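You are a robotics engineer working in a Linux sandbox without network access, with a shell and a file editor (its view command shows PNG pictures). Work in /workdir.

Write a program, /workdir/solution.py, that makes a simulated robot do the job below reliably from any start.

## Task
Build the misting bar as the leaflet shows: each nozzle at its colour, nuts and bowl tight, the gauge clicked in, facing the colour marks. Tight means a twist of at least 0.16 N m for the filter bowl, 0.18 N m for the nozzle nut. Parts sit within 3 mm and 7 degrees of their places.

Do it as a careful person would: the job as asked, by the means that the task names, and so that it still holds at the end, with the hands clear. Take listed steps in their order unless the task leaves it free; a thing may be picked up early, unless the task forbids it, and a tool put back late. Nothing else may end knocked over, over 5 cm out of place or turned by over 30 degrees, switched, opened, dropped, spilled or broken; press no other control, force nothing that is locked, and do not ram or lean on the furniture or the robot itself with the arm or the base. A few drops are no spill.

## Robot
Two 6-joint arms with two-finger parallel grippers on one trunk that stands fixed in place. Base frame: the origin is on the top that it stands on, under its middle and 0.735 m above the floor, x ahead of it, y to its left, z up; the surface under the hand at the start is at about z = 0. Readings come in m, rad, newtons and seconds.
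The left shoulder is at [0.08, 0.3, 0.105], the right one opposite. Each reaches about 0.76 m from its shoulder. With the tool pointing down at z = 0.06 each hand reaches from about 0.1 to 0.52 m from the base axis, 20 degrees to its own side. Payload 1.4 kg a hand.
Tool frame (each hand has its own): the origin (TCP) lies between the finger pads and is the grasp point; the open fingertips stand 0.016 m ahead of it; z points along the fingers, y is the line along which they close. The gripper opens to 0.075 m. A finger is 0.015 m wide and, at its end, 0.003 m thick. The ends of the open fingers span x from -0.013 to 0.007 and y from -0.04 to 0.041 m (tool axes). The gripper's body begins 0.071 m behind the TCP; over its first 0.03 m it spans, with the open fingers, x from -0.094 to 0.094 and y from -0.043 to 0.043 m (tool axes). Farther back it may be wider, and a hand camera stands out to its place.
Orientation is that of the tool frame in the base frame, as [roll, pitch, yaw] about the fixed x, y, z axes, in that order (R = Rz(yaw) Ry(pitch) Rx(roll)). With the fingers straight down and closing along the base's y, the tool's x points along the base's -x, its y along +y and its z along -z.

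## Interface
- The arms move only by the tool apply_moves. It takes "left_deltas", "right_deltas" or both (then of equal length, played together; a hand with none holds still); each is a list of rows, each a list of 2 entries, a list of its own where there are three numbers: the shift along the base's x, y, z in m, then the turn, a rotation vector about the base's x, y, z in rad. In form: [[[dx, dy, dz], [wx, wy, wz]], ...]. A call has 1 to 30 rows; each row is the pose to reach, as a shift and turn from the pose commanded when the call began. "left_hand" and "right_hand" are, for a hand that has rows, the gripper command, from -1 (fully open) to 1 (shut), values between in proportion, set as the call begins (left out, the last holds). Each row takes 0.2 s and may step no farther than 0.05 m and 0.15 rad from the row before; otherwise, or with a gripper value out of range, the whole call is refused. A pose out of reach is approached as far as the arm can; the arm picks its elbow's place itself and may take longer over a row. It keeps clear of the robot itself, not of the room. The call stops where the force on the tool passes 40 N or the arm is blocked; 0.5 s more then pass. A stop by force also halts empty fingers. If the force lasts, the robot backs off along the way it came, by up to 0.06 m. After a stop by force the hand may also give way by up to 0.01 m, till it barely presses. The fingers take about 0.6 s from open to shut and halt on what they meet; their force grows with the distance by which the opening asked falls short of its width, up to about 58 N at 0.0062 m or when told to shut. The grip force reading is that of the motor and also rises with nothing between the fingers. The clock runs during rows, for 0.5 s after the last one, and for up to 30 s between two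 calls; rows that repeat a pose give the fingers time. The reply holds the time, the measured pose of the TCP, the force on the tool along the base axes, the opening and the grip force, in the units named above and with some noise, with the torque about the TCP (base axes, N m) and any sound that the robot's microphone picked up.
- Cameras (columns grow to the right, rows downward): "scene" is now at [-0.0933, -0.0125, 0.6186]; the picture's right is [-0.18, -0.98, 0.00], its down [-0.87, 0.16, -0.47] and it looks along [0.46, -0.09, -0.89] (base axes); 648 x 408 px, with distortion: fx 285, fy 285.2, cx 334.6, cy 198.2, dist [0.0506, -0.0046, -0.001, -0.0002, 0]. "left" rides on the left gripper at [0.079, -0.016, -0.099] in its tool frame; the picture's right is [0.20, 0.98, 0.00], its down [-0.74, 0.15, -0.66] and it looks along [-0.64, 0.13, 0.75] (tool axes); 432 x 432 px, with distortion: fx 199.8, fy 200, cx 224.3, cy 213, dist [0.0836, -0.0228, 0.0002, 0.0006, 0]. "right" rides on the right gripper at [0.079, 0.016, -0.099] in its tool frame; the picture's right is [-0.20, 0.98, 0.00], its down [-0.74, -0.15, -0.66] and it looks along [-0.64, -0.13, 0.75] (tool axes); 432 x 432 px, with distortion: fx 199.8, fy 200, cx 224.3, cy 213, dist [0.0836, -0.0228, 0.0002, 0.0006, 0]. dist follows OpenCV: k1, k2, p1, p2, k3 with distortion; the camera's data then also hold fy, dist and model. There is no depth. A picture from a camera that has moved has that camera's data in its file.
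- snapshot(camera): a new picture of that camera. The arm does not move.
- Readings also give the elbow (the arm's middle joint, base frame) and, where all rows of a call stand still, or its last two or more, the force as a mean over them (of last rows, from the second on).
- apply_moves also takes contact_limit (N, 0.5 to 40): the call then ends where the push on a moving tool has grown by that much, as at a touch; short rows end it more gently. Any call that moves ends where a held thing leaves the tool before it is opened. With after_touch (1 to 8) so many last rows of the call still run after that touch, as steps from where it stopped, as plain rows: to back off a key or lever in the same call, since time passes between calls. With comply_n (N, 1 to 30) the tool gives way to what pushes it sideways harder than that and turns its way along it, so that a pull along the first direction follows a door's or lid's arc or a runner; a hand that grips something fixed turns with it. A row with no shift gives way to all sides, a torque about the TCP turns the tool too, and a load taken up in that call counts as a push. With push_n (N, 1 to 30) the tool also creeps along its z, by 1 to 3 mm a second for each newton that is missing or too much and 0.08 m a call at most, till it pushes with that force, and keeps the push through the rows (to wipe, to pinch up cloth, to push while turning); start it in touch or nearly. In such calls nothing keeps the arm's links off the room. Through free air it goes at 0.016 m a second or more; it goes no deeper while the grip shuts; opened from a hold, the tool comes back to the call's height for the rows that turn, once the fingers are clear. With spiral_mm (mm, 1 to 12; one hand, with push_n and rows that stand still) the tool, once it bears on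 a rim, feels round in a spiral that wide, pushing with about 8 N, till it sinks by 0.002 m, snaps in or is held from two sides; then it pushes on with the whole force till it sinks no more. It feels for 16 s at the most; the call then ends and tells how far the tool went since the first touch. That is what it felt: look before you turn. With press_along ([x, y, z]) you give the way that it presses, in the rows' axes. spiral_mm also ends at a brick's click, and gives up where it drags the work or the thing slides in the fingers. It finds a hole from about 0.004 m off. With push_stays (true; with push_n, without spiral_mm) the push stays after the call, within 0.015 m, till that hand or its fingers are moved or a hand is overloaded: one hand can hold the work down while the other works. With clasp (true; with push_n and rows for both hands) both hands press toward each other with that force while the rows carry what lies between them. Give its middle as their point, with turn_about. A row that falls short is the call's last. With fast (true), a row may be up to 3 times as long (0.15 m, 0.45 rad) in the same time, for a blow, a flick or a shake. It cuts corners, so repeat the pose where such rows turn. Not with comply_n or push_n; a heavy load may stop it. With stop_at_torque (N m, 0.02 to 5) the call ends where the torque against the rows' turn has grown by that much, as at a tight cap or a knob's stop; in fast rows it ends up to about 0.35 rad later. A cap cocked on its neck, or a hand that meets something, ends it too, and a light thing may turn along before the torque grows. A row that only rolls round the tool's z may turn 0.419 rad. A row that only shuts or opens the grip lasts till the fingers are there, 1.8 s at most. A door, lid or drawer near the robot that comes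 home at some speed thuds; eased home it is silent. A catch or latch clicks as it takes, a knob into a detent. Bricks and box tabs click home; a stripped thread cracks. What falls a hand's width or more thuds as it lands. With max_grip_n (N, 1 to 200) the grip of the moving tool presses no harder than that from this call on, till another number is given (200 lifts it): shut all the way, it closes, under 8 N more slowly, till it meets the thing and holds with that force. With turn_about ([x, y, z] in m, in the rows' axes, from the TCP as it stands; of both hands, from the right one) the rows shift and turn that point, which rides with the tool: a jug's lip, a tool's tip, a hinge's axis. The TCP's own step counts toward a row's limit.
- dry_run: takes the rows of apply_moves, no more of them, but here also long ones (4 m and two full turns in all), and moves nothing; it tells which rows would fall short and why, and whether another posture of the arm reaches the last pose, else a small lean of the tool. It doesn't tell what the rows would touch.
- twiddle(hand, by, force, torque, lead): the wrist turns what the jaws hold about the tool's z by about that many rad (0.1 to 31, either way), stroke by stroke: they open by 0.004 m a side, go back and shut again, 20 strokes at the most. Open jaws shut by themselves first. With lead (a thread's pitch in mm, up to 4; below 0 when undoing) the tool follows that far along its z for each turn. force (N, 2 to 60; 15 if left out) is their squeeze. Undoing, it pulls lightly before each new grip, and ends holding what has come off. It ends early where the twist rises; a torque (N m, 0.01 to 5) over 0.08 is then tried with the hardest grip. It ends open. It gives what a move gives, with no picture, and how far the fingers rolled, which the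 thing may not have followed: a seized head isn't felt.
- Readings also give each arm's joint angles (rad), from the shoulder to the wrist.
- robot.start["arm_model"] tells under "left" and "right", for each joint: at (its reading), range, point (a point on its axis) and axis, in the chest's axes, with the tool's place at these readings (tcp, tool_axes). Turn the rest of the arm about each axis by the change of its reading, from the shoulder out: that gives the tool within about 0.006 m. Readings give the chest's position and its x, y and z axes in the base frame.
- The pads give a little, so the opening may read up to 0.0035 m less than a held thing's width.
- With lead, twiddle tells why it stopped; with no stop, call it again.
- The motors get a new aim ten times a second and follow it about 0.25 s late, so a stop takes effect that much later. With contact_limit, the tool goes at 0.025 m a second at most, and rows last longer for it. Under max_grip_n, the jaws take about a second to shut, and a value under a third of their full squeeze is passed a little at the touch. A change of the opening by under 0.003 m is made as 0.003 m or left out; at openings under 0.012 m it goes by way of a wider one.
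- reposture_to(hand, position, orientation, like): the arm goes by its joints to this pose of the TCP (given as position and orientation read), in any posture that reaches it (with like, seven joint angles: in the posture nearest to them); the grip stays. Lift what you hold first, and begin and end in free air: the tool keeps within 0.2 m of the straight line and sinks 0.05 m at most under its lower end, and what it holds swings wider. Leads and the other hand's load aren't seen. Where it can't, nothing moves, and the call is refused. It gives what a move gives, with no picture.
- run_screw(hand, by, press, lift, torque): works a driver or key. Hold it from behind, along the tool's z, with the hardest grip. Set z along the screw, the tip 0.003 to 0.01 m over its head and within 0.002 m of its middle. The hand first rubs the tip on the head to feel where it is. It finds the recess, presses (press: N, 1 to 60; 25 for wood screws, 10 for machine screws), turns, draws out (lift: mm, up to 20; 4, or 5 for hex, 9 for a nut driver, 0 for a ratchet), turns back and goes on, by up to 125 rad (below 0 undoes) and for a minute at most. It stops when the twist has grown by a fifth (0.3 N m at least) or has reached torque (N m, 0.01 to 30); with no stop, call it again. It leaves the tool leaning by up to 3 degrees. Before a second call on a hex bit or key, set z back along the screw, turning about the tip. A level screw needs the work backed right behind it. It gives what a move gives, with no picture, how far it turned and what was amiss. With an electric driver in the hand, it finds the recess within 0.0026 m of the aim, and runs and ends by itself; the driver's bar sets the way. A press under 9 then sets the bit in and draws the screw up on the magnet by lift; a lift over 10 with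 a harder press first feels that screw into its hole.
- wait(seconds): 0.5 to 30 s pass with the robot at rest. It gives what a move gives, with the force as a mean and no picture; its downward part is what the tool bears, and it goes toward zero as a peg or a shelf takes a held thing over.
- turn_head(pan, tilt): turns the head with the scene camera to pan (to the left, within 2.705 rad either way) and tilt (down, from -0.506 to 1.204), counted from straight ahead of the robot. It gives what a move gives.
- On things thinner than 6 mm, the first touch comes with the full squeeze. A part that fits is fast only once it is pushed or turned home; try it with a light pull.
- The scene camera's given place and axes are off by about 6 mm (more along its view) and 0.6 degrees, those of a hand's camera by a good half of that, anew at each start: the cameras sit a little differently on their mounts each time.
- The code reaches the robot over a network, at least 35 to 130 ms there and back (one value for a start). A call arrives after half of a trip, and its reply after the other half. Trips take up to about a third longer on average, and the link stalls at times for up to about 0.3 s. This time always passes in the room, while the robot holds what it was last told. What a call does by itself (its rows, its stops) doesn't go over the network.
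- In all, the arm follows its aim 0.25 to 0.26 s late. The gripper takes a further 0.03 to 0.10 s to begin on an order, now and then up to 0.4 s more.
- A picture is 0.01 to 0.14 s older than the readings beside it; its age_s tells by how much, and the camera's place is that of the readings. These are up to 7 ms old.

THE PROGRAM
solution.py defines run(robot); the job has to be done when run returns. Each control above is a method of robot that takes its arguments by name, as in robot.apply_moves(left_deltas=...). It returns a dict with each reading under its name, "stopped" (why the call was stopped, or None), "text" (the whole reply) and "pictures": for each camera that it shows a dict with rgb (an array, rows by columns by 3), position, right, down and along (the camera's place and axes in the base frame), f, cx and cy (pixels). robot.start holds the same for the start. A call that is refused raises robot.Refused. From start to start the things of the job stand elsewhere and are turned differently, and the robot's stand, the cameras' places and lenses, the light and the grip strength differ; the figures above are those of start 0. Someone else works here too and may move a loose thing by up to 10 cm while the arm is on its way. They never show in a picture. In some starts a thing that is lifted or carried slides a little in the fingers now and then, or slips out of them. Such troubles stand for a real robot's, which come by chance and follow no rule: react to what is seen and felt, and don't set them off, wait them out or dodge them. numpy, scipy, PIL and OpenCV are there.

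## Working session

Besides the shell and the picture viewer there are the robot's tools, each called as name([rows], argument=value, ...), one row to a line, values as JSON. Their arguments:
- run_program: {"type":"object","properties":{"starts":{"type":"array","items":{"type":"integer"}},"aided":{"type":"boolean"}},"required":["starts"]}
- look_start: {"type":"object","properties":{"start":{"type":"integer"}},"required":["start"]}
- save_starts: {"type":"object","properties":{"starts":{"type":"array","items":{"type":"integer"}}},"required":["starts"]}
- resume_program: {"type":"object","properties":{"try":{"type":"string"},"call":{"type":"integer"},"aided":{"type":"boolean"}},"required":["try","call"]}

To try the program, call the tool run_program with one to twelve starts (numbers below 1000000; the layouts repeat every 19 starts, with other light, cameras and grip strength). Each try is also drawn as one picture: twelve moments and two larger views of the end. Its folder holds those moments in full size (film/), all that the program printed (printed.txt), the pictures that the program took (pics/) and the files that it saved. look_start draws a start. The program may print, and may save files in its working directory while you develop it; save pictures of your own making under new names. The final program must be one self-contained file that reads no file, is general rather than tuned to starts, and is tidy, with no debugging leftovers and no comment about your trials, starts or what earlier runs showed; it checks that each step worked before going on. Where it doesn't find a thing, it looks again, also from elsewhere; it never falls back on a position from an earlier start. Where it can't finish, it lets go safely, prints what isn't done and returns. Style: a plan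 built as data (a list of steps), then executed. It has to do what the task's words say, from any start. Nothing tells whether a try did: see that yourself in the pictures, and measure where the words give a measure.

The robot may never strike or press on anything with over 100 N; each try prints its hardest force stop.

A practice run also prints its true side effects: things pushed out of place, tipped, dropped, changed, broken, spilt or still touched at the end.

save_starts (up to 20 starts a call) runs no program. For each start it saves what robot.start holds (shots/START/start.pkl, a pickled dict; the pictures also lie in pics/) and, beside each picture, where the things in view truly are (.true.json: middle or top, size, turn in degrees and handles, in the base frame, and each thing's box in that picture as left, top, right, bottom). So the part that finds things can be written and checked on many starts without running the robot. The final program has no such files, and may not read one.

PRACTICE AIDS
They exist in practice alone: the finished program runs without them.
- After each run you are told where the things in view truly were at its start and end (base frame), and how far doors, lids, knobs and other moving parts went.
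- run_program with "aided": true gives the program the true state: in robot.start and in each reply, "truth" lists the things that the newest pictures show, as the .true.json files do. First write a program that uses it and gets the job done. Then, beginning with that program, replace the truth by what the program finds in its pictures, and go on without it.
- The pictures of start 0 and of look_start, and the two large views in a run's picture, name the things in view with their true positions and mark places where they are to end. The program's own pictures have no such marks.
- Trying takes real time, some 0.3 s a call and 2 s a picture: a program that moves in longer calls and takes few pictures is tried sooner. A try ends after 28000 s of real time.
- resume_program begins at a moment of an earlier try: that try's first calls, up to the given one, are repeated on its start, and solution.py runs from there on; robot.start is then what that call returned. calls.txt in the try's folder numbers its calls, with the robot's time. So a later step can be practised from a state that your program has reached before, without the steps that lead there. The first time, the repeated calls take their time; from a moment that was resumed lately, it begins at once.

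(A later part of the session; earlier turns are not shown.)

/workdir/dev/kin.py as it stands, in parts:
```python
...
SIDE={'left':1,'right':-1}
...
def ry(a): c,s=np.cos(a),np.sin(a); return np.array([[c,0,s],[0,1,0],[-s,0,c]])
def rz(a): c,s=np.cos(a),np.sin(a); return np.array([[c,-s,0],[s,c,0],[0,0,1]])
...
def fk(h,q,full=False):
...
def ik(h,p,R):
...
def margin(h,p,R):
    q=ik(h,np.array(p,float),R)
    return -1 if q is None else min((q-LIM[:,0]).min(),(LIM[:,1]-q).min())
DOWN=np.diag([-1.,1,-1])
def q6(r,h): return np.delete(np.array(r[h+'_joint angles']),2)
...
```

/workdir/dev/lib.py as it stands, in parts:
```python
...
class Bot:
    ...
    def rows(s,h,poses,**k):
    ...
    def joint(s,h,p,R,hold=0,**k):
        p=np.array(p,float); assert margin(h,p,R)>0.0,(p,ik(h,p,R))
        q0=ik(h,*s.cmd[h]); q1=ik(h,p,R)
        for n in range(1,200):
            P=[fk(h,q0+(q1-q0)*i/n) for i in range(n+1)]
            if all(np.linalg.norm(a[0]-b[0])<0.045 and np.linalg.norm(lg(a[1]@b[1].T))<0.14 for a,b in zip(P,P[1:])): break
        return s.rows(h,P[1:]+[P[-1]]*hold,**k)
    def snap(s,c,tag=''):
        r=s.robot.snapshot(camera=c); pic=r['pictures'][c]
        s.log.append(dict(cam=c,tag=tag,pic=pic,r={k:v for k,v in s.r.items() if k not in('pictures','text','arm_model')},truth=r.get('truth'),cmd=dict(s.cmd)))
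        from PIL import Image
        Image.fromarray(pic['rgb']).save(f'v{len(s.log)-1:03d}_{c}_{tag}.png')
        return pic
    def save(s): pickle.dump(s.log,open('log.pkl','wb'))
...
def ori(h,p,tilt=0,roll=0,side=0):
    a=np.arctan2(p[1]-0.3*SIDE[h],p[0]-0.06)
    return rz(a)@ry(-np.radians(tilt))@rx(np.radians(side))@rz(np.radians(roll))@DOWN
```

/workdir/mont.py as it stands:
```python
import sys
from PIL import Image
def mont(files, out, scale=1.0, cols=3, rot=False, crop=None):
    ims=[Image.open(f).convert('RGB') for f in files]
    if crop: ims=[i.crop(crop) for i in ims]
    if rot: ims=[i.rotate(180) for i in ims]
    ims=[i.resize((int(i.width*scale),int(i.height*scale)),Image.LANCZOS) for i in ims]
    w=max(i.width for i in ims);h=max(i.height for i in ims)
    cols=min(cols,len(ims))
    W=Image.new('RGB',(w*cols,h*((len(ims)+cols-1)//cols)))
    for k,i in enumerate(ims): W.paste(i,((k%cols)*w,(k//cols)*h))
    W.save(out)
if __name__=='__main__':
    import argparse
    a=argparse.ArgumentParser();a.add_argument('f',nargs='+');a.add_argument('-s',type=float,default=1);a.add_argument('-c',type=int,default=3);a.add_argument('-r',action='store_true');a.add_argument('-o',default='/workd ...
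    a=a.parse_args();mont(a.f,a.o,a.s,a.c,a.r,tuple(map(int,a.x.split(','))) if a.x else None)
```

View /workdir/pics/v.png

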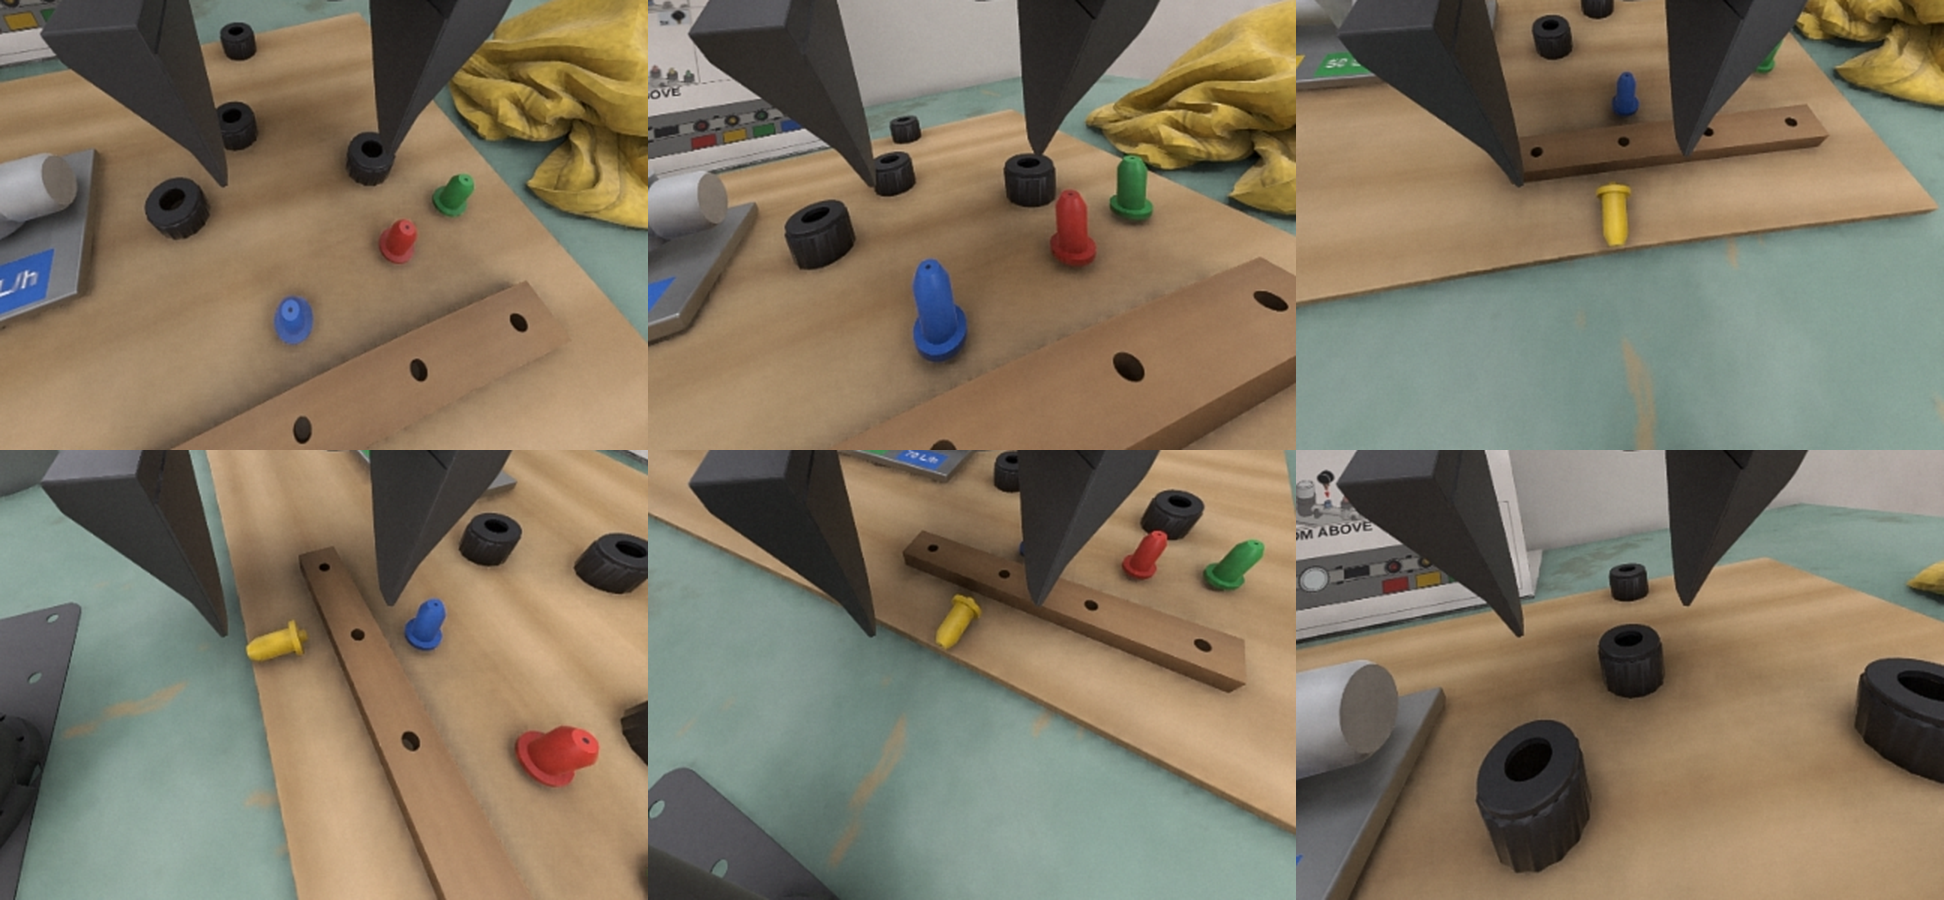

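View /workdir/pics/w.png

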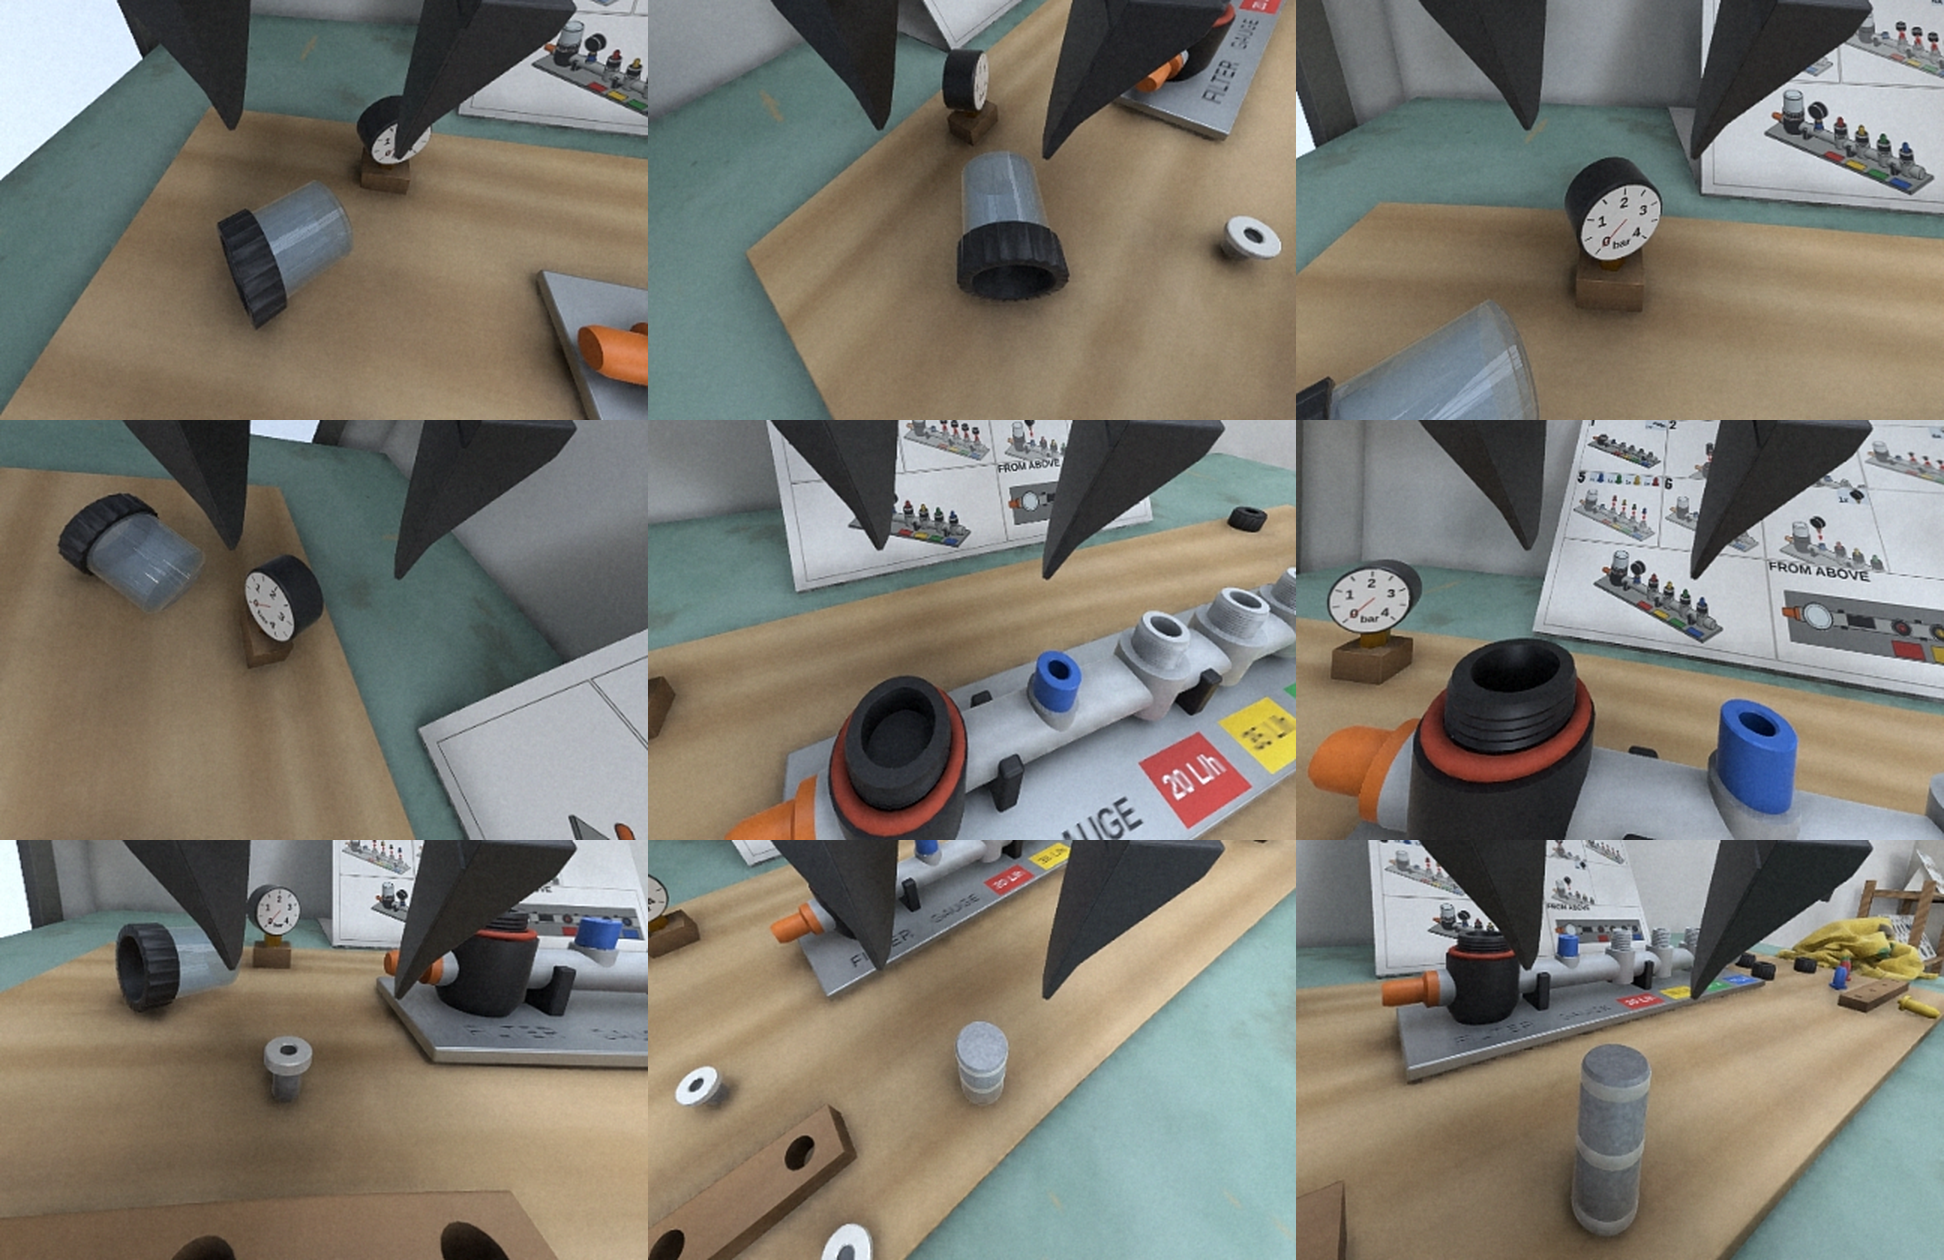

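```bash
cd /workdir
cat > solution.py <<'E'
import sys; sys.path.insert(0,'/workdir/dev')
from lib import *
import os
BAR={0:(.37,-.016),1:(.37,-.066),2:(.32,-.066),3:(.32,.034),4:(.37,.034)}
CAM={'left':np.array([.079,-.016,-.099]),'right':np.array([.079,.016,-.099])}
def run(robot):
    t0=time.time()
    S=int(os.getcwd().split('start')[-1]); bx,by=BAR[S%19]
    b=Bot(robot); rng=np.random.default_rng(S)
    G=np.array([[0,y,0.016] for y in(-.04,.04)]+[[x,y,z] for x in(-.094,.094) for y in(-.045,.045) for z in(-.07,-.11)])
    def home(h):
        p=np.array([0.3,0.33*SIDE[h],0.16]); b.joint(h,p,ori(h,p,15))
    for h in SIDE: home(h)
    steps=[]
    for h in ('right','left'):
        n=0
        while n<14:
            tgt=np.array([bx,by+rng.uniform(-.15,.1),0.03])
            p=tgt+[rng.uniform(-.1,.1),rng.uniform(-.1,.1),rng.uniform(.09,.15)]
            R=ori(h,p,rng.uniform(-5,45),rng.uniform(-100,100) if n%2 else rng.uniform(-30,30),rng.uniform(-25,25))
            if margin(h,p,R)<0.08 or p[1]*SIDE[h]<-0.12: continue
            c=p+R@CAM[h]; d=R.T@(np.array([bx-.025,by-.07,0.02])-c); d/=np.linalg.norm(d)
            if d@np.array([-0.35,0,0.93])<0.9: continue
            q0=ik(h,*b.cmd[h]);q1=ik(h,p,R)
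            pts=np.concatenate([(lambda P:P[0]+G@P[1].T)(fk(h,q0+(q1-q0)*t)) for t in np.linspace(0,1,12)])
            if pts[:,2].min()<0.095 or pts[:,0].max()>0.55: continue
            b.joint(h,p,R,hold=2); b.snap(h,'cal'); n+=1
        # friction steps
        p=np.array([bx,by+0.1*SIDE[h]-0.04,0.13]); R=ori(h,p,22,0)
        b.joint(h,p,R,hold=2); q=ik(h,p,R)
        for k,d in enumerate([.01,.02,.03,.04,.05,.055,.06,.05,.04,.03,.02,.01,.005,0,-.005,-.01,-.02,.0,.02,.03]):
            sg=np.array([1,-1,-1,1,1,1])
            b.rows(h,[fk(h,q+d*sg)])
            steps.append((h,d,(q6(b.r,h)-q)*sg,b.r[h+'_wrist_force']))
            if k%2==0: b.snap(h,'fric')
        home(h)
    for s in steps: print(s[0],s[1],s[2],s[3])
    if S==0:
        b.joint('left',[0.28,0.07,0.13],DOWN); b.joint('right',[0.28,-0.13,0.2],rz(np.pi/2)@ry(-0.85)@DOWN,hold=2); b.snap('right','grip')
        for a in (0.8,1.3,-0.8):
            b.joint('left',[0.28,0.07,0.13],rz(a-0.7)@DOWN,hold=2); b.snap('right','grip')
        for g in (0,0.5,1): 
            b.rows('left',[b.cmd['left']]*4,left_hand=g); b.snap('right','grip');b.snap('left','grip'); print(b.r['left_width'],b.r['left_finger_force'])
    b.save()
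    print('wall',t0,time.time(),b.r['clock'])
E
```

```text
(no output)
```

run_program(starts=[0,1,2,3])

```text
start 0: the program ran to its end; ended at 150 s after 140 calls; force stops 0; side effects: none; picture: runs/004_start0/film.png
truly, at the start (base frame, m): filter screen middle [0.222, 0.119, 0.036], turned -11.0 degrees; thimble strainer middle [0.307, 0.239, 0.02], turned -88.0 degrees; red mist nozzle middle [0.292, -0.364, 0.025], turned 70.0 degrees; thimble strainer middle [0.202, 0.2, 0.02], turned 98.0 degrees; yellow mist nozzle middle [0.206, -0.284, 0.016], turned -66.0 degrees; thimble strainer middle [0.168, 0.202, 0.011], turned -76.0 degrees; green mist nozzle middle [0.304, -0.406, 0.025], turned 21.0 degrees; thimble strainer middle [0.193, 0.314, 0.02], turned -158.0 degrees; blue mist nozzle middle [0.279, -0.302, 0.025], turned -166.0 degrees; filter bowl middle [0.397, 0.304, 0.033], turned 38.0 degrees; pressure gauge middle [0.465, 0.25, 0.047], turned -65.0 degrees; nozzle nut middle [0.352, -0.257, 0.02], turned 88.0 degrees; nozzle nut middle [0.344, -0.374, 0.02], turned -100.0 degrees; nozzle nut middle [0.401, -0.298, 0.02], turned 70.0 degrees; nozzle nut middle [0.497, -0.32, 0.02], turned 89.0 degrees; yellow t-shirt middle [0.337, -0.561, 0.031], its own corners (two of the hem, then the upper outer ends) [[0.348, -0.593, 0.009], [0.355, -0.567, 0.001], [0.423, -0.503, 0.001], [0.237, -0.588, 0.002]], the middle of its top edge [0.32, -0.517, 0.002], 21% lying open
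truly, at the end (base frame, m): filter screen middle [0.222, 0.119, 0.036], turned -11.0 degrees; thimble strainer middle [0.307, 0.239, 0.02], turned -88.0 degrees; red mist nozzle middle [0.292, -0.364, 0.025], turned 70.0 degrees; thimble strainer middle [0.202, 0.2, 0.02], turned 98.0 degrees; yellow mist nozzle middle [0.206, -0.284, 0.016], turned -66.0 degrees; thimble strainer middle [0.168, 0.202, 0.011], turned -76.0 degrees; green mist nozzle middle [0.304, -0.406, 0.025], turned 21.0 degrees; thimble strainer middle [0.193, 0.314, 0.02], turned -158.0 degrees; blue mist nozzle middle [0.279, -0.302, 0.025], turned -166.0 degrees; filter bowl middle [0.397, 0.304, 0.033], turned 38.0 degrees; pressure gauge middle [0.465, 0.25, 0.047], turned -65.0 degrees; nozzle nut middle [0.352, -0.257, 0.02], turned 88.0 degrees; nozzle nut middle [0.344, -0.374, 0.02], turned -100.0 degrees; nozzle nut middle [0.401, -0.298, 0.02], turned 70.0 degrees; nozzle nut middle [0.497, -0.32, 0.02], turned 89.0 degrees; misting bar middle [0.37, -0.016, 0.044], turned -90.0 degrees
.0471 0.0392 0.0406 0.0471 0.0382 0.044 ] [1.2, 1.7, -0.4]
right 0.04 [0.0431 0.0392 0.0386 0.0461 0.0382 0.044 ] [-0.2, 0.2, 0.9]
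right 0.03 [0.0411 0.0392 0.0386 0.0421 0.0362 0.042 ] [-0.2, 0.5, 1.7]
right 0.02 [0.0291 0.0302 0.0366 0.0371 0.0352 0.033 ] [-1.9, 0.4, 0.7]
right 0.01 [0.0171 0.0182 0.0346 0.0321 0.0242 0.026 ] [-1.1, 1.0, 2.1]
right 0.005 [0.0151 0.0162 0.0196 0.0211 0.0212 0.023 ] [0.6, 1.0, 1.8]
right 0 [0.0071 0.0162 0.0176 0.0181 0.0162 0.016 ] [-1.3, 0.4, 2.9]
right -0.005 [0.0001 0.0122 0.0126 0.0121 0.0052 0.005 ] [-0.7, 1.6, 2.7]
right -0.01 [-0.0019  0.0002  0.0036  0.0051  0.0022  0.    ] [-2.0, 0.9, 0.6]
right -0.02 [-0.0109 -0.0028 -0.0074 -0.0069 -0.0018 -0.005 ] [-1.0, 0.5, 2.5]
right 0.0 [-0.0039 -0.0028 -0.0054 -0.0069  0.0002 -0.005 ] [0.5, -0.3, -1.0]
right 0.02 [ 0.0071 -0.0018 -0.0034  0.0001  0.0022  0.003 ] [1.4, -0.3, -3.1]
right 0.03 [0.0151 0.0052 0.0066 0.0111 0.0102 0.012 ] [0.3, -0.5, -2.3]
left 0.01 [ 0.0077  0.0165 -0.0111 -0.0032 -0.0068  0.014 ] [-3.0, 2.7, -4.2]
left 0.02 [0.0117 0.0165 0.0079 0.0108 0.0022 0.014 ] [-2.5, 2.8, -2.5]
left 0.03 [0.0257 0.0185 0.0079 0.0158 0.0162 0.017 ] [-1.1, 1.1, -3.6]
left 0.04 [0.0287 0.0185 0.0259 0.0278 0.0192 0.023 ] [-1.8, 1.6, -2.9]
left 0.05 [0.0397 0.0205 0.0309 0.0368 0.0292 0.035 ] [1.4, 0.7, -3.4]
left 0.055 [0.0497 0.0255 0.0379 0.0458 0.0422 0.038 ] [0.6, 0.2, -3.1]
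left 0.06 [0.0517 0.0325 0.0409 0.0488 0.0472 0.047 ] [2.1, 0.3, -2.6]
left 0.05 [0.0517 0.0335 0.0429 0.0488 0.0492 0.047 ] [-1.8, 1.8, -3.3]
left 0.04 [0.0477 0.0325 0.0429 0.0488 0.0472 0.047 ] [-0.8, -0.4, -0.6]
left 0.03 [0.0357 0.0325 0.0409 0.0418 0.0432 0.042 ] [1.4, -2.7, 2.3]
left 0.02 [0.0237 0.0325 0.0359 0.0348 0.0352 0.031 ] [1.3, -1.9, 2.4]
left 0.01 [0.0167 0.0285 0.0259 0.0248 0.0222 0.023 ] [-0.9, -0.3, 2.9]
left 0.005 [0.0167 0.0215 0.0169 0.0158 0.0212 0.019 ] [-1.7, 0.5, 0.9]
left 0 [0.0097 0.0205 0.0119 0.0128 0.0122 0.017 ] [0.1, -0.5, 2.3]
left -0.005 [ 0.0057  0.0205  0.0009 -0.0002  0.0102  0.012 ] [-0.2, -1.1, 3.4]
left -0.01 [ 0.0027  0.0145 -0.0011 -0.0012  0.0092  0.009 ] [0.0, -1.1, 3.1]
left -0.02 [-0.0133  0.0075 -0.0181 -0.0122 -0.0068 -0.005 ] [-0.4, -0.9, 2.4]
left 0.0 [-0.0043  0.0095 -0.0201 -0.0152 -0.0068 -0.007 ] [-2.2, 3.1, -2.1]
left 0.02 [ 0.0097  0.0095  0.0009 -0.0002 -0.0018  0.002 ] [-1.2, 2.0, -2.7]
left 0.03 [0.0217 0.0115 0.0099 0.0128 0.0102 0.016 ] [0.5, 1.6, -4.1]
0.0381 0.1
0.0189 0.2
0.0 44.1
wall 1798640531.3081007 1798640747.3975554 149.3

start 1: the program ran to its end; ended at 121 s after 122 calls; force stops 0; side effects: none; picture: runs/004_start1/film.png
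truly, at the start (base frame, m): filter screen middle [0.313, 0.251, 0.036], turned 96.0 degrees; thimble strainer middle [0.27, 0.273, 0.02], turned -15.0 degrees; red mist nozzle middle [0.286, -0.403, 0.016], turned -123.0 degrees; thimble strainer middle [0.184, 0.129, 0.011], turned 55.0 degrees; yellow mist nozzle middle [0.288, -0.314, 0.025], turned -131.0 degrees; thimble strainer middle [0.298, 0.128, 0.02], turned 104.0 degrees; thimble strainer middle [0.32, 0.293, 0.02], turned 34.0 degrees; blue mist nozzle middle [0.223, -0.349, 0.025], turned -18.0 degrees; filter bowl middle [0.395, 0.29, 0.039], turned -90.0 degrees; pressure gauge middle [0.501, 0.236, 0.019], turned -90.0 degrees; nozzle nut middle [0.314, -0.36, 0.02], turned 100.0 degrees; nozzle nut middle [0.367, -0.432, 0.02], turned -166.0 degrees; nozzle nut middle [0.399, -0.365, 0.02], turned 73.0 degrees; misting bar middle [0.37, -0.066, 0.044], turned -90.0 degrees; misting bar work board middle [0.355, -0.07, 0.015], turned -90.0 degrees; yellow t-shirt middle [0.337, -0.611, 0.031], its own corners (two of the hem, then the upper outer ends) [[0.348, -0.643, 0.009], [0.355, -0.617, 0.001], [0.423, -0.553, 0.001], [0.237, -0.638, 0.002]], the middle of its top edge [0.32, -0.567, 0.002], 21% lying open
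truly, at the end (base frame, m): filter screen middle [0.313, 0.251, 0.036], turned 96.0 degrees; thimble strainer middle [0.27, 0.273, 0.02], turned -15.0 degrees; red mist nozzle middle [0.286, -0.403, 0.016], turned -123.0 degrees; thimble strainer middle [0.184, 0.129, 0.011], turned 55.0 degrees; yellow mist nozzle middle [0.288, -0.314, 0.025], turned -131.0 degrees; thimble strainer middle [0.298, 0.128, 0.02], turned 104.0 degrees; green mist nozzle middle [0.271, -0.484, 0.025], turned 87.0 degrees; thimble strainer middle [0.32, 0.293, 0.02], turned 34.0 degrees; blue mist nozzle middle [0.223, -0.349, 0.025], turned -18.0 degrees; filter bowl middle [0.395, 0.29, 0.039], turned -90.0 degrees; pressure gauge middle [0.501, 0.236, 0.019], turned -90.0 degrees; nozzle nut middle [0.314, -0.36, 0.02], turned 100.0 degrees; nozzle nut middle [0.367, -0.432, 0.02], turned -166.0 degrees; nozzle nut middle [0.399, -0.365, 0.02], turned 73.0 degrees; nozzle nut middle [0.529, -0.425, 0.016], turned -60.0 degrees; misting bar middle [0.37, -0.066, 0.044], turned -90.0 degrees
 -3.6]
right 0.05 [0.0516 0.0464 0.0354 0.0422 0.0472 0.045 ] [-0.7, -0.9, -2.6]
right 0.04 [0.0456 0.0464 0.0354 0.0422 0.0452 0.044 ] [-2.0, -0.1, -1.2]
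right 0.03 [0.0406 0.0444 0.0354 0.0422 0.0452 0.045 ] [-1.7, 1.1, 0.9]
right 0.02 [0.0306 0.0374 0.0324 0.0352 0.0362 0.04  ] [-0.8, 1.8, 3.0]
right 0.01 [0.0176 0.0254 0.0234 0.0292 0.0222 0.023 ] [0.2, 0.7, 2.3]
right 0.005 [0.0146 0.0184 0.0224 0.0222 0.0212 0.021 ] [-0.2, 1.8, 2.7]
right 0 [0.0106 0.0184 0.0084 0.0122 0.0192 0.017 ] [-0.1, 0.9, 2.6]
right -0.005 [-0.0014  0.0094  0.0084  0.0082  0.0032  0.005 ] [-0.1, 0.9, 2.2]
right -0.01 [-0.0014  0.0044  0.0044  0.0052  0.0022  0.003 ] [-0.1, 1.1, 3.4]
right -0.02 [-0.0114 -0.0066 -0.0046 -0.0018 -0.0018 -0.003 ] [0.5, 1.6, 3.3]
right 0.0 [-0.0064 -0.0046 -0.0046 -0.0058 -0.0018 -0.003 ] [1.5, -0.8, -0.1]
right 0.02 [ 0.0106 -0.0026 -0.0046  0.0012  0.0002  0.    ] [0.8, -0.7, -3.4]
right 0.03 [0.0236 0.0124 0.0044 0.0102 0.0162 0.014 ] [0.0, -1.5, -4.1]
left 0.01 [ 0.0081 -0.0199  0.0119 -0.0086 -0.0068 -0.005 ] [4.2, -3.3, 0.6]
left 0.02 [ 0.0121 -0.0059  0.0139 -0.0016  0.0032  0.003 ] [2.8, -2.6, -0.6]
left 0.03 [ 0.0221 -0.0029  0.0139  0.0144  0.0162  0.017 ] [1.2, -0.5, -3.3]
left 0.04 [0.0291 0.0111 0.0169 0.0214 0.0222 0.021 ] [0.9, 0.1, -3.1]
left 0.05 [0.0381 0.0201 0.0279 0.0324 0.0292 0.035 ] [0.7, 0.2, -4.0]
left 0.055 [0.0471 0.0201 0.0429 0.0444 0.0382 0.038 ] [1.1, -0.4, -3.3]
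left 0.06 [0.0501 0.0341 0.0449 0.0474 0.0432 0.047 ] [1.8, -0.3, -2.4]
left 0.05 [0.0501 0.0341 0.0429 0.0464 0.0432 0.047 ] [1.1, -0.6, -1.2]
left 0.04 [0.0451 0.0341 0.0409 0.0464 0.0422 0.045 ] [2.0, -2.7, 0.6]
left 0.03 [0.0401 0.0321 0.0409 0.0444 0.0422 0.045 ] [1.7, -2.3, 3.4]
left 0.02 [0.0291 0.0321 0.0329 0.0334 0.0382 0.035 ] [0.9, -1.9, 1.9]
left 0.01 [0.0171 0.0321 0.0219 0.0254 0.0192 0.023 ] [-0.5, -1.1, 3.0]
left 0.005 [0.0131 0.0321 0.0099 0.0144 0.0172 0.019 ] [0.1, -0.2, 2.1]
left 0 [0.0101 0.0181 0.0099 0.0124 0.0162 0.016 ] [-1.5, 0.0, 1.8]
left -0.005 [0.0031 0.0181 0.0049 0.0074 0.0122 0.01  ] [-2.0, 2.2, 1.5]
left -0.01 [-0.0009  0.0111  0.0049  0.0054  0.0072  0.009 ] [-0.6, -1.8, 2.3]
left -0.02 [-0.0129  0.0081 -0.0141 -0.0086 -0.0018 -0.005 ] [-0.7, -1.4, 2.5]
left 0.0 [-0.0059  0.0081 -0.0131 -0.0096 -0.0018 -0.005 ] [0.1, 1.2, -1.1]
left 0.02 [ 0.0131  0.0081  0.0029  0.0044  0.0052 -0.    ] [-1.5, 1.9, -2.9]
left 0.03 [0.0221 0.0101 0.0049 0.0074 0.0142 0.016 ] [1.4, 1.4, -3.2]
wall 1798640529.6479993 1798640703.487836 121.0

start 2: the program ran to its end; ended at 120 s after 122 calls; force stops 0; side effects: none; picture: runs/004_start2/film.png
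truly, at the start (base frame, m): filter screen middle [0.27, 0.231, 0.036], turned -172.0 degrees; thimble strainer middle [0.23, 0.091, 0.02], turned 48.0 degrees; red mist nozzle middle [0.236, -0.391, 0.025], turned -113.0 degrees; thimble strainer middle [0.156, 0.15, 0.02], turned -165.0 degrees; yellow mist nozzle middle [0.222, -0.31, 0.025], turned -59.0 degrees; thimble strainer middle [0.131, 0.053, 0.007], turned -3.0 degrees; green mist nozzle middle [0.187, -0.494, 0.016], turned 144.0 degrees; thimble strainer middle [0.345, 0.169, 0.02], turned 61.0 degrees; blue mist nozzle middle [0.195, -0.345, 0.033], turned -90.0 degrees; filter bowl middle [0.274, 0.314, 0.033], turned 167.0 degrees; pressure gauge middle [0.441, 0.238, 0.019], turned -103.0 degrees; nozzle nut middle [0.283, -0.307, 0.02], turned -118.0 degrees; nozzle nut middle [0.258, -0.473, 0.02], turned 169.0 degrees; nozzle nut middle [0.355, -0.356, 0.02], turned -14.0 degrees; nozzle nut middle [0.342, -0.411, 0.02], turned 28.0 degrees; yellow t-shirt middle [0.287, -0.611, 0.031], its own corners (two of the hem, then the upper outer ends) [[0.298, -0.643, 0.009], [0.305, -0.617, 0.001], [0.373, -0.553, 0.001], [0.187, -0.638, 0.002]], the middle of its top edge [0.27, -0.567, 0.002], 21% lying open
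truly, at the end (base frame, m): filter screen middle [0.27, 0.231, 0.036], turned -172.0 degrees; thimble strainer middle [0.23, 0.091, 0.02], turned 48.0 degrees; red mist nozzle middle [0.236, -0.391, 0.025], turned -113.0 degrees; thimble strainer middle [0.156, 0.15, 0.02], turned -165.0 degrees; yellow mist nozzle middle [0.222, -0.31, 0.025], turned -59.0 degrees; thimble strainer middle [0.131, 0.053, 0.007], turned -3.0 degrees; thimble strainer middle [0.345, 0.169, 0.02], turned 61.0 degrees; blue mist nozzle middle [0.195, -0.345, 0.033], turned -90.0 degrees; filter bowl middle [0.274, 0.314, 0.033], turned 167.0 degrees; pressure gauge middle [0.441, 0.238, 0.019], turned -103.0 degrees; nozzle nut middle [0.283, -0.307, 0.02], turned -118.0 degrees; nozzle nut middle [0.258, -0.473, 0.02], turned 169.0 degrees; nozzle nut middle [0.355, -0.356, 0.02], turned -14.0 degrees; nozzle nut middle [0.342, -0.411, 0.02], turned 28.0 degrees; misting bar middle [0.32, -0.066, 0.044], turned -90.0 degrees; misting bar work board middle [0.305, -0.07, 0.015], turned -90.0 degrees
[0.8, -0.7, -3.4]
right 0.05 [0.0471 0.0469 0.0317 0.0389 0.0432 0.042 ] [-1.2, 0.3, -2.0]
right 0.04 [0.0461 0.0469 0.0317 0.0369 0.0432 0.04  ] [-2.8, 0.3, -1.3]
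right 0.03 [0.0391 0.0449 0.0297 0.0369 0.0422 0.04  ] [-1.9, 0.1, 0.3]
right 0.02 [0.0281 0.0349 0.0287 0.0339 0.0362 0.031 ] [-1.2, 1.2, 2.2]
right 0.01 [0.0181 0.0209 0.0267 0.0269 0.0282 0.024 ] [-0.1, 1.9, 2.6]
right 0.005 [0.0091 0.0189 0.0217 0.0209 0.0162 0.012 ] [-0.9, 1.4, 2.0]
right 0 [0.0071 0.0159 0.0147 0.0139 0.0142 0.01  ] [0.6, 1.9, 2.8]
right -0.005 [0.0001 0.0039 0.0107 0.0089 0.0092 0.005 ] [-1.0, 1.4, 1.8]
right -0.01 [-0.0049  0.0039  0.0037  0.0039  0.0052  0.    ] [-0.5, 1.5, 2.8]
right -0.02 [-0.0149 -0.0091 -0.0033 -0.0071 -0.0048 -0.014 ] [0.0, 0.5, 3.3]
right 0.0 [-0.0119 -0.0091 -0.0033 -0.0051 -0.0068 -0.01  ] [1.3, -0.5, -1.6]
right 0.02 [ 0.0131 -0.0031  0.0007  0.0059  0.0022  0.003 ] [-0.3, -0.6, -3.1]
right 0.03 [0.0211 0.0169 0.0057 0.0129 0.0122 0.016 ] [0.2, -0.7, -3.4]
left 0.01 [ 0.0075  0.0125 -0.0134 -0.0095 -0.0038 -0.007 ] [-1.5, 2.2, -2.9]
left 0.02 [ 0.0095  0.0125 -0.0104 -0.0005  0.0032  0.002 ] [-1.4, 1.6, -3.7]
left 0.03 [0.0215 0.0125 0.0016 0.0095 0.0122 0.014 ] [0.3, 1.6, -4.0]
left 0.04 [0.0355 0.0125 0.0196 0.0215 0.0282 0.026 ] [-0.2, 1.9, -3.2]
left 0.05 [0.0415 0.0235 0.0226 0.0285 0.0312 0.031 ] [0.7, 0.6, -3.8]
left 0.055 [0.0465 0.0235 0.0386 0.0395 0.0402 0.04  ] [-0.1, 1.5, -3.1]
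left 0.06 [0.0555 0.0305 0.0386 0.0445 0.0452 0.042 ] [1.2, 0.8, -3.8]
left 0.05 [0.0495 0.0305 0.0426 0.0465 0.0452 0.042 ] [1.6, -2.2, -0.1]
left 0.04 [0.0445 0.0305 0.0406 0.0445 0.0432 0.04  ] [2.8, -4.4, 1.5]
left 0.03 [0.0355 0.0305 0.0406 0.0425 0.0422 0.04  ] [2.2, -2.5, 2.0]
left 0.02 [0.0235 0.0305 0.0316 0.0355 0.0352 0.035 ] [-1.0, 0.3, 1.0]
left 0.01 [0.0165 0.0305 0.0196 0.0255 0.0242 0.026 ] [0.4, -2.1, 3.7]
left 0.005 [0.0135 0.0255 0.0156 0.0205 0.0212 0.017 ] [-0.3, -0.1, 1.5]
left 0 [0.0045 0.0255 0.0086 0.0145 0.0122 0.016 ] [-0.1, -0.4, 2.5]
left -0.005 [-0.0005  0.0115  0.0076  0.0095  0.0032  0.009 ] [-1.4, 0.4, 1.8]
left -0.01 [-0.0025  0.0115  0.0036  0.0065  0.0022  0.005 ] [-1.6, -0.4, 2.4]
left -0.02 [-0.0135  0.0025 -0.0064 -0.0025 -0.0048 -0.005 ] [-1.3, -0.5, 3.4]
left 0.0 [-0.0065  0.0025 -0.0064 -0.0065 -0.0048 -0.005 ] [-0.4, 1.1, 0.1]
left 0.02 [0.0135 0.0025 0.0036 0.0075 0.0022 0.003 ] [-0.6, 1.4, -3.5]
left 0.03 [0.0255 0.0025 0.0076 0.0115 0.0172 0.016 ] [0.7, 0.3, -3.2]
wall 1798640531.2778366 1798640709.5347145 120.0

start 3: the program ran to its end; ended at 115 s after 122 calls; force stops 0; side effects: none; picture: runs/004_start3/film.png
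truly, at the start (base frame, m): filter screen middle [0.277, 0.284, 0.036], turned -63.0 degrees; thimble strainer middle [0.351, 0.298, 0.02], turned -176.0 degrees; red mist nozzle middle [0.152, -0.315, 0.016], turned -83.0 degrees; thimble strainer middle [0.232, 0.206, 0.02], turned -15.0 degrees; yellow mist nozzle middle [0.267, -0.238, 0.025], turned -80.0 degrees; thimble strainer middle [0.353, 0.333, 0.02], turned -28.0 degrees; thimble strainer middle [0.249, 0.383, 0.02], turned 172.0 degrees; blue mist nozzle middle [0.155, -0.265, 0.016], turned 76.0 degrees; filter bowl middle [0.301, 0.393, 0.033], turned -7.0 degrees; pressure gauge middle [0.479, 0.365, 0.017], turned 7.0 degrees; nozzle nut middle [0.318, -0.264, 0.02], turned -100.0 degrees; nozzle nut middle [0.302, -0.331, 0.02], turned -107.0 degrees; nozzle nut middle [0.412, -0.196, 0.02], turned 28.0 degrees; nozzle nut middle [0.456, -0.362, 0.02], turned 79.0 degrees; yellow t-shirt middle [0.287, -0.511, 0.031], its own corners (two of the hem, then the upper outer ends) [[0.298, -0.543, 0.009], [0.305, -0.517, 0.001], [0.373, -0.453, 0.001], [0.187, -0.538, 0.002]], the middle of its top edge [0.27, -0.467, 0.002], 21% lying open; misting bar middle [0.32, 0.034, 0.044], turned -90.0 degrees
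truly, at the end (base frame, m): filter screen middle [0.277, 0.284, 0.036], turned -63.0 degrees; thimble strainer middle [0.351, 0.298, 0.02], turned -176.0 degrees; red mist nozzle middle [0.152, -0.315, 0.016], turned -83.0 degrees; thimble strainer middle [0.232, 0.206, 0.02], turned -15.0 degrees; yellow mist nozzle middle [0.267, -0.238, 0.025], turned -80.0 degrees; thimble strainer middle [0.353, 0.333, 0.02], turned -28.0 degrees; green mist nozzle middle [0.224, -0.383, 0.025], turned -84.0 degrees; thimble strainer middle [0.249, 0.383, 0.02], turned 172.0 degrees; blue mist nozzle middle [0.155, -0.265, 0.016], turned 76.0 degrees; filter bowl middle [0.301, 0.393, 0.033], turned -7.0 degrees; pressure gauge middle [0.479, 0.365, 0.017], turned 7.0 degrees; nozzle nut middle [0.318, -0.264, 0.02], turned -100.0 degrees; nozzle nut middle [0.302, -0.331, 0.02], turned -107.0 degrees; nozzle nut middle [0.412, -0.196, 0.02], turned 28.0 degrees; nozzle nut middle [0.456, -0.362, 0.02], turned 79.0 degrees; yellow t-shirt middle [0.287, -0.511, 0.031], its own corners (two of the hem, then the upper outer ends) [[0.298, -0.543, 0.009], [0.305, -0.517, 0.001], [0.373, -0.453, 0.001], [0.187, -0.538, 0.002]], the middle of its top edge [0.27, -0.467, 0.002], 21% lying open
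[1.1, -0.9, -2.8]
right 0.05 [0.054  0.0411 0.0396 0.0452 0.0492 0.04  ] [1.0, -0.5, -0.9]
right 0.04 [0.048  0.0391 0.0396 0.0452 0.0472 0.04  ] [-0.9, 0.4, -0.2]
right 0.03 [0.038  0.0391 0.0396 0.0452 0.0422 0.04  ] [-0.9, 0.2, 2.1]
right 0.02 [0.027  0.0371 0.0326 0.0402 0.0352 0.035 ] [-0.7, 1.7, 3.5]
right 0.01 [0.02   0.0301 0.0186 0.0242 0.0262 0.028 ] [-1.8, 1.4, 2.8]
right 0.005 [0.017  0.0231 0.0146 0.0212 0.0222 0.021 ] [-0.8, 1.6, 3.0]
right 0 [0.013  0.0231 0.0046 0.0102 0.0172 0.019 ] [-0.7, 1.1, 2.6]
right -0.005 [0.008  0.0081 0.0046 0.0082 0.0122 0.009 ] [-0.5, 0.0, 1.9]
right -0.01 [-0.      0.0081  0.0026  0.0072  0.0072  0.002 ] [-0.4, 0.3, 3.3]
right -0.02 [-0.013  -0.0049 -0.0044  0.0002 -0.0038 -0.003 ] [-0.7, 1.2, 1.9]
right 0.0 [-0.006  -0.0029 -0.0044 -0.0018 -0.0038 -0.003 ] [0.6, -1.1, -0.7]
right 0.02 [ 0.017  -0.0009  0.0046  0.0032  0.0052  0.002 ] [0.1, -1.9, -3.3]
right 0.03 [0.024  0.0081 0.0066 0.0082 0.0142 0.014 ] [1.6, -1.0, -3.7]
left 0.01 [-0.     -0.0131  0.0112  0.0164 -0.0088  0.016 ] [1.8, -0.3, -0.1]
left 0.02 [ 0.011  -0.0031  0.0112  0.0144  0.0022  0.016 ] [2.0, -0.8, -1.2]
left 0.03 [0.028  0.0109 0.0112 0.0144 0.0192 0.019 ] [0.8, -0.1, -3.1]
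left 0.04 [0.032  0.0219 0.0162 0.0214 0.0222 0.023 ] [1.7, 1.4, -2.6]
left 0.05 [0.04   0.0299 0.0282 0.0274 0.0312 0.031 ] [0.5, 1.2, -3.5]
left 0.055 [0.046  0.0359 0.0332 0.0354 0.0382 0.04  ] [1.6, 0.5, -2.3]
left 0.06 [0.049  0.0369 0.0392 0.0414 0.0402 0.044 ] [0.3, 1.6, -3.6]
left 0.05 [0.047  0.0369 0.0402 0.0424 0.0402 0.044 ] [0.1, -1.0, -1.3]
left 0.04 [0.046  0.0369 0.0402 0.0424 0.0402 0.044 ] [0.7, -0.9, 0.2]
left 0.03 [0.035  0.0359 0.0402 0.0424 0.0382 0.044 ] [-0.2, -2.6, 2.8]
left 0.02 [0.023  0.0359 0.0322 0.0354 0.0292 0.033 ] [-0.1, -1.2, 2.0]
left 0.01 [0.016  0.0269 0.0262 0.0284 0.0262 0.028 ] [-0.3, -0.2, 3.0]
left 0.005 [0.009  0.0249 0.0142 0.0184 0.0172 0.021 ] [-0.4, -0.9, 2.1]
left 0 [0.005  0.0199 0.0092 0.0134 0.0142 0.01  ] [-0.4, 0.3, 2.3]
left -0.005 [0.002  0.0199 0.0002 0.0064 0.0092 0.01  ] [-0.4, -1.7, 3.2]
left -0.01 [-0.003   0.0039  0.0002  0.0064  0.0032  0.005 ] [-1.2, -0.6, 0.8]
left -0.02 [-0.014  -0.0031 -0.0078 -0.0046 -0.0038 -0.    ] [-1.0, 0.8, 3.0]
left 0.0 [-0.005  -0.0011 -0.0078 -0.0066 -0.0038 -0.    ] [0.3, 0.2, -1.0]
left 0.02 [ 0.016   0.0009 -0.0048 -0.0026  0.0032  0.007 ] [0.3, 1.4, -4.8]
left 0.03 [0.028  0.0059 0.0092 0.0094 0.0192 0.019 ] [0.5, 1.4, -3.6]
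wall 1798640531.385892 1798640706.6040323 114.5
```

```bash
cd /workdir
cat > dev/cam.py <<'E'
import numpy as np, cv2
def cam_R(p): 
    R=np.array([p['right'],p['down'],p['along']],float).T
    u,_,v=np.linalg.svd(R); return u@v
def proj(p,X,c=None,R=None):
    R=cam_R(p) if R is None else R; c=np.array(p['position']) if c is None else c
    Y=(np.asarray(X)-c)@R; z=np.maximum(Y[...,2],1e-3); x=Y[...,0]/z; y=Y[...,1]/z
    k1,k2,p1,p2,k3=p['dist']; r2=x*x+y*y; rr=np.minimum(r2,3.0); g=1+k1*rr+k2*rr*rr
    return np.stack([p['f']*(x*g+2*p1*x*y+p2*(r2+2*x*x))+p['cx'],p['fy']*(y*g+p1*(r2+2*y*y)+2*p2*x*y)+p['cy']],-1)
def ray(p,uv,R=None):
    R=cam_R(p) if R is None else R
    K=np.array([[p['f'],0,p['cx']],[0,p['fy'],p['cy']],[0,0,1]])
    uv=np.asarray(uv,float); n=cv2.undistortPointsIter(uv.reshape(-1,1,2),K,np.array(p['dist'],float),None,None,(3,30,1e-9)).reshape(-1,2)
    d=np.c_[n,np.ones(len(n))]@R.T
    return (d/np.linalg.norm(d,axis=1,keepdims=True)).reshape(uv.shape[:-1]+(3,))
def onz(p,uv,z,c=None,R=None):
    c=np.array(p['position']) if c is None else c; d=ray(p,uv,R)
    return c+d*((z-c[2])/d[...,2])[...,None]
E
python3 - <<'E'
import sys; sys.path.insert(0,'/workdir/dev')
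from cam import *; import pickle
np.set_printoptions(precision=4,suppress=True)
p=pickle.load(open('/workdir/shots/0/start.pkl','rb'))['pictures']['scene']
f=lambda L:(np.array(L)+.5)/3-.5
print(onz(p,f([(905,403),(971,393),(1037,384),(1103,374),(834,416),(751,423)]),0.075))
print(onz(p,f([(917,480),(980,470),(1043,461),(1106,451),(709,520),(1143,459)]),0.017))
print(onz(p,f([(1213,300),(1219,378),(1190,426),(1320,414),(1325,277)]),0.02))
E
R=runs/004_start0; python3 mont.py $R/v04[89]* $R/v05[0-1]* $R/v056* $R/v057* -s 1.4 -c 3 -r
```

```text
[[ 0.3761 -0.0179  0.075 ]
 [ 0.3766 -0.0723  0.075 ]
 [ 0.376  -0.1272  0.075 ]
 [ 0.3763 -0.183   0.075 ]
 [ 0.373   0.0398  0.075 ]
 [ 0.3776  0.1053  0.075 ]]
[[ 0.3411 -0.0175  0.017 ]
 [ 0.3416 -0.0722  0.017 ]
 [ 0.3409 -0.1274  0.017 ]
 [ 0.3412 -0.1834  0.017 ]
 [ 0.3322  0.1571  0.017 ]
 [ 0.3269 -0.2128  0.017 ]]
[[ 0.493  -0.3247  0.02  ]
 [ 0.3992 -0.3021  0.02  ]
 [ 0.3516 -0.2613  0.02  ]
 [ 0.3426 -0.3767  0.02  ]
 [ 0.5009 -0.4386  0.02  ]]
```

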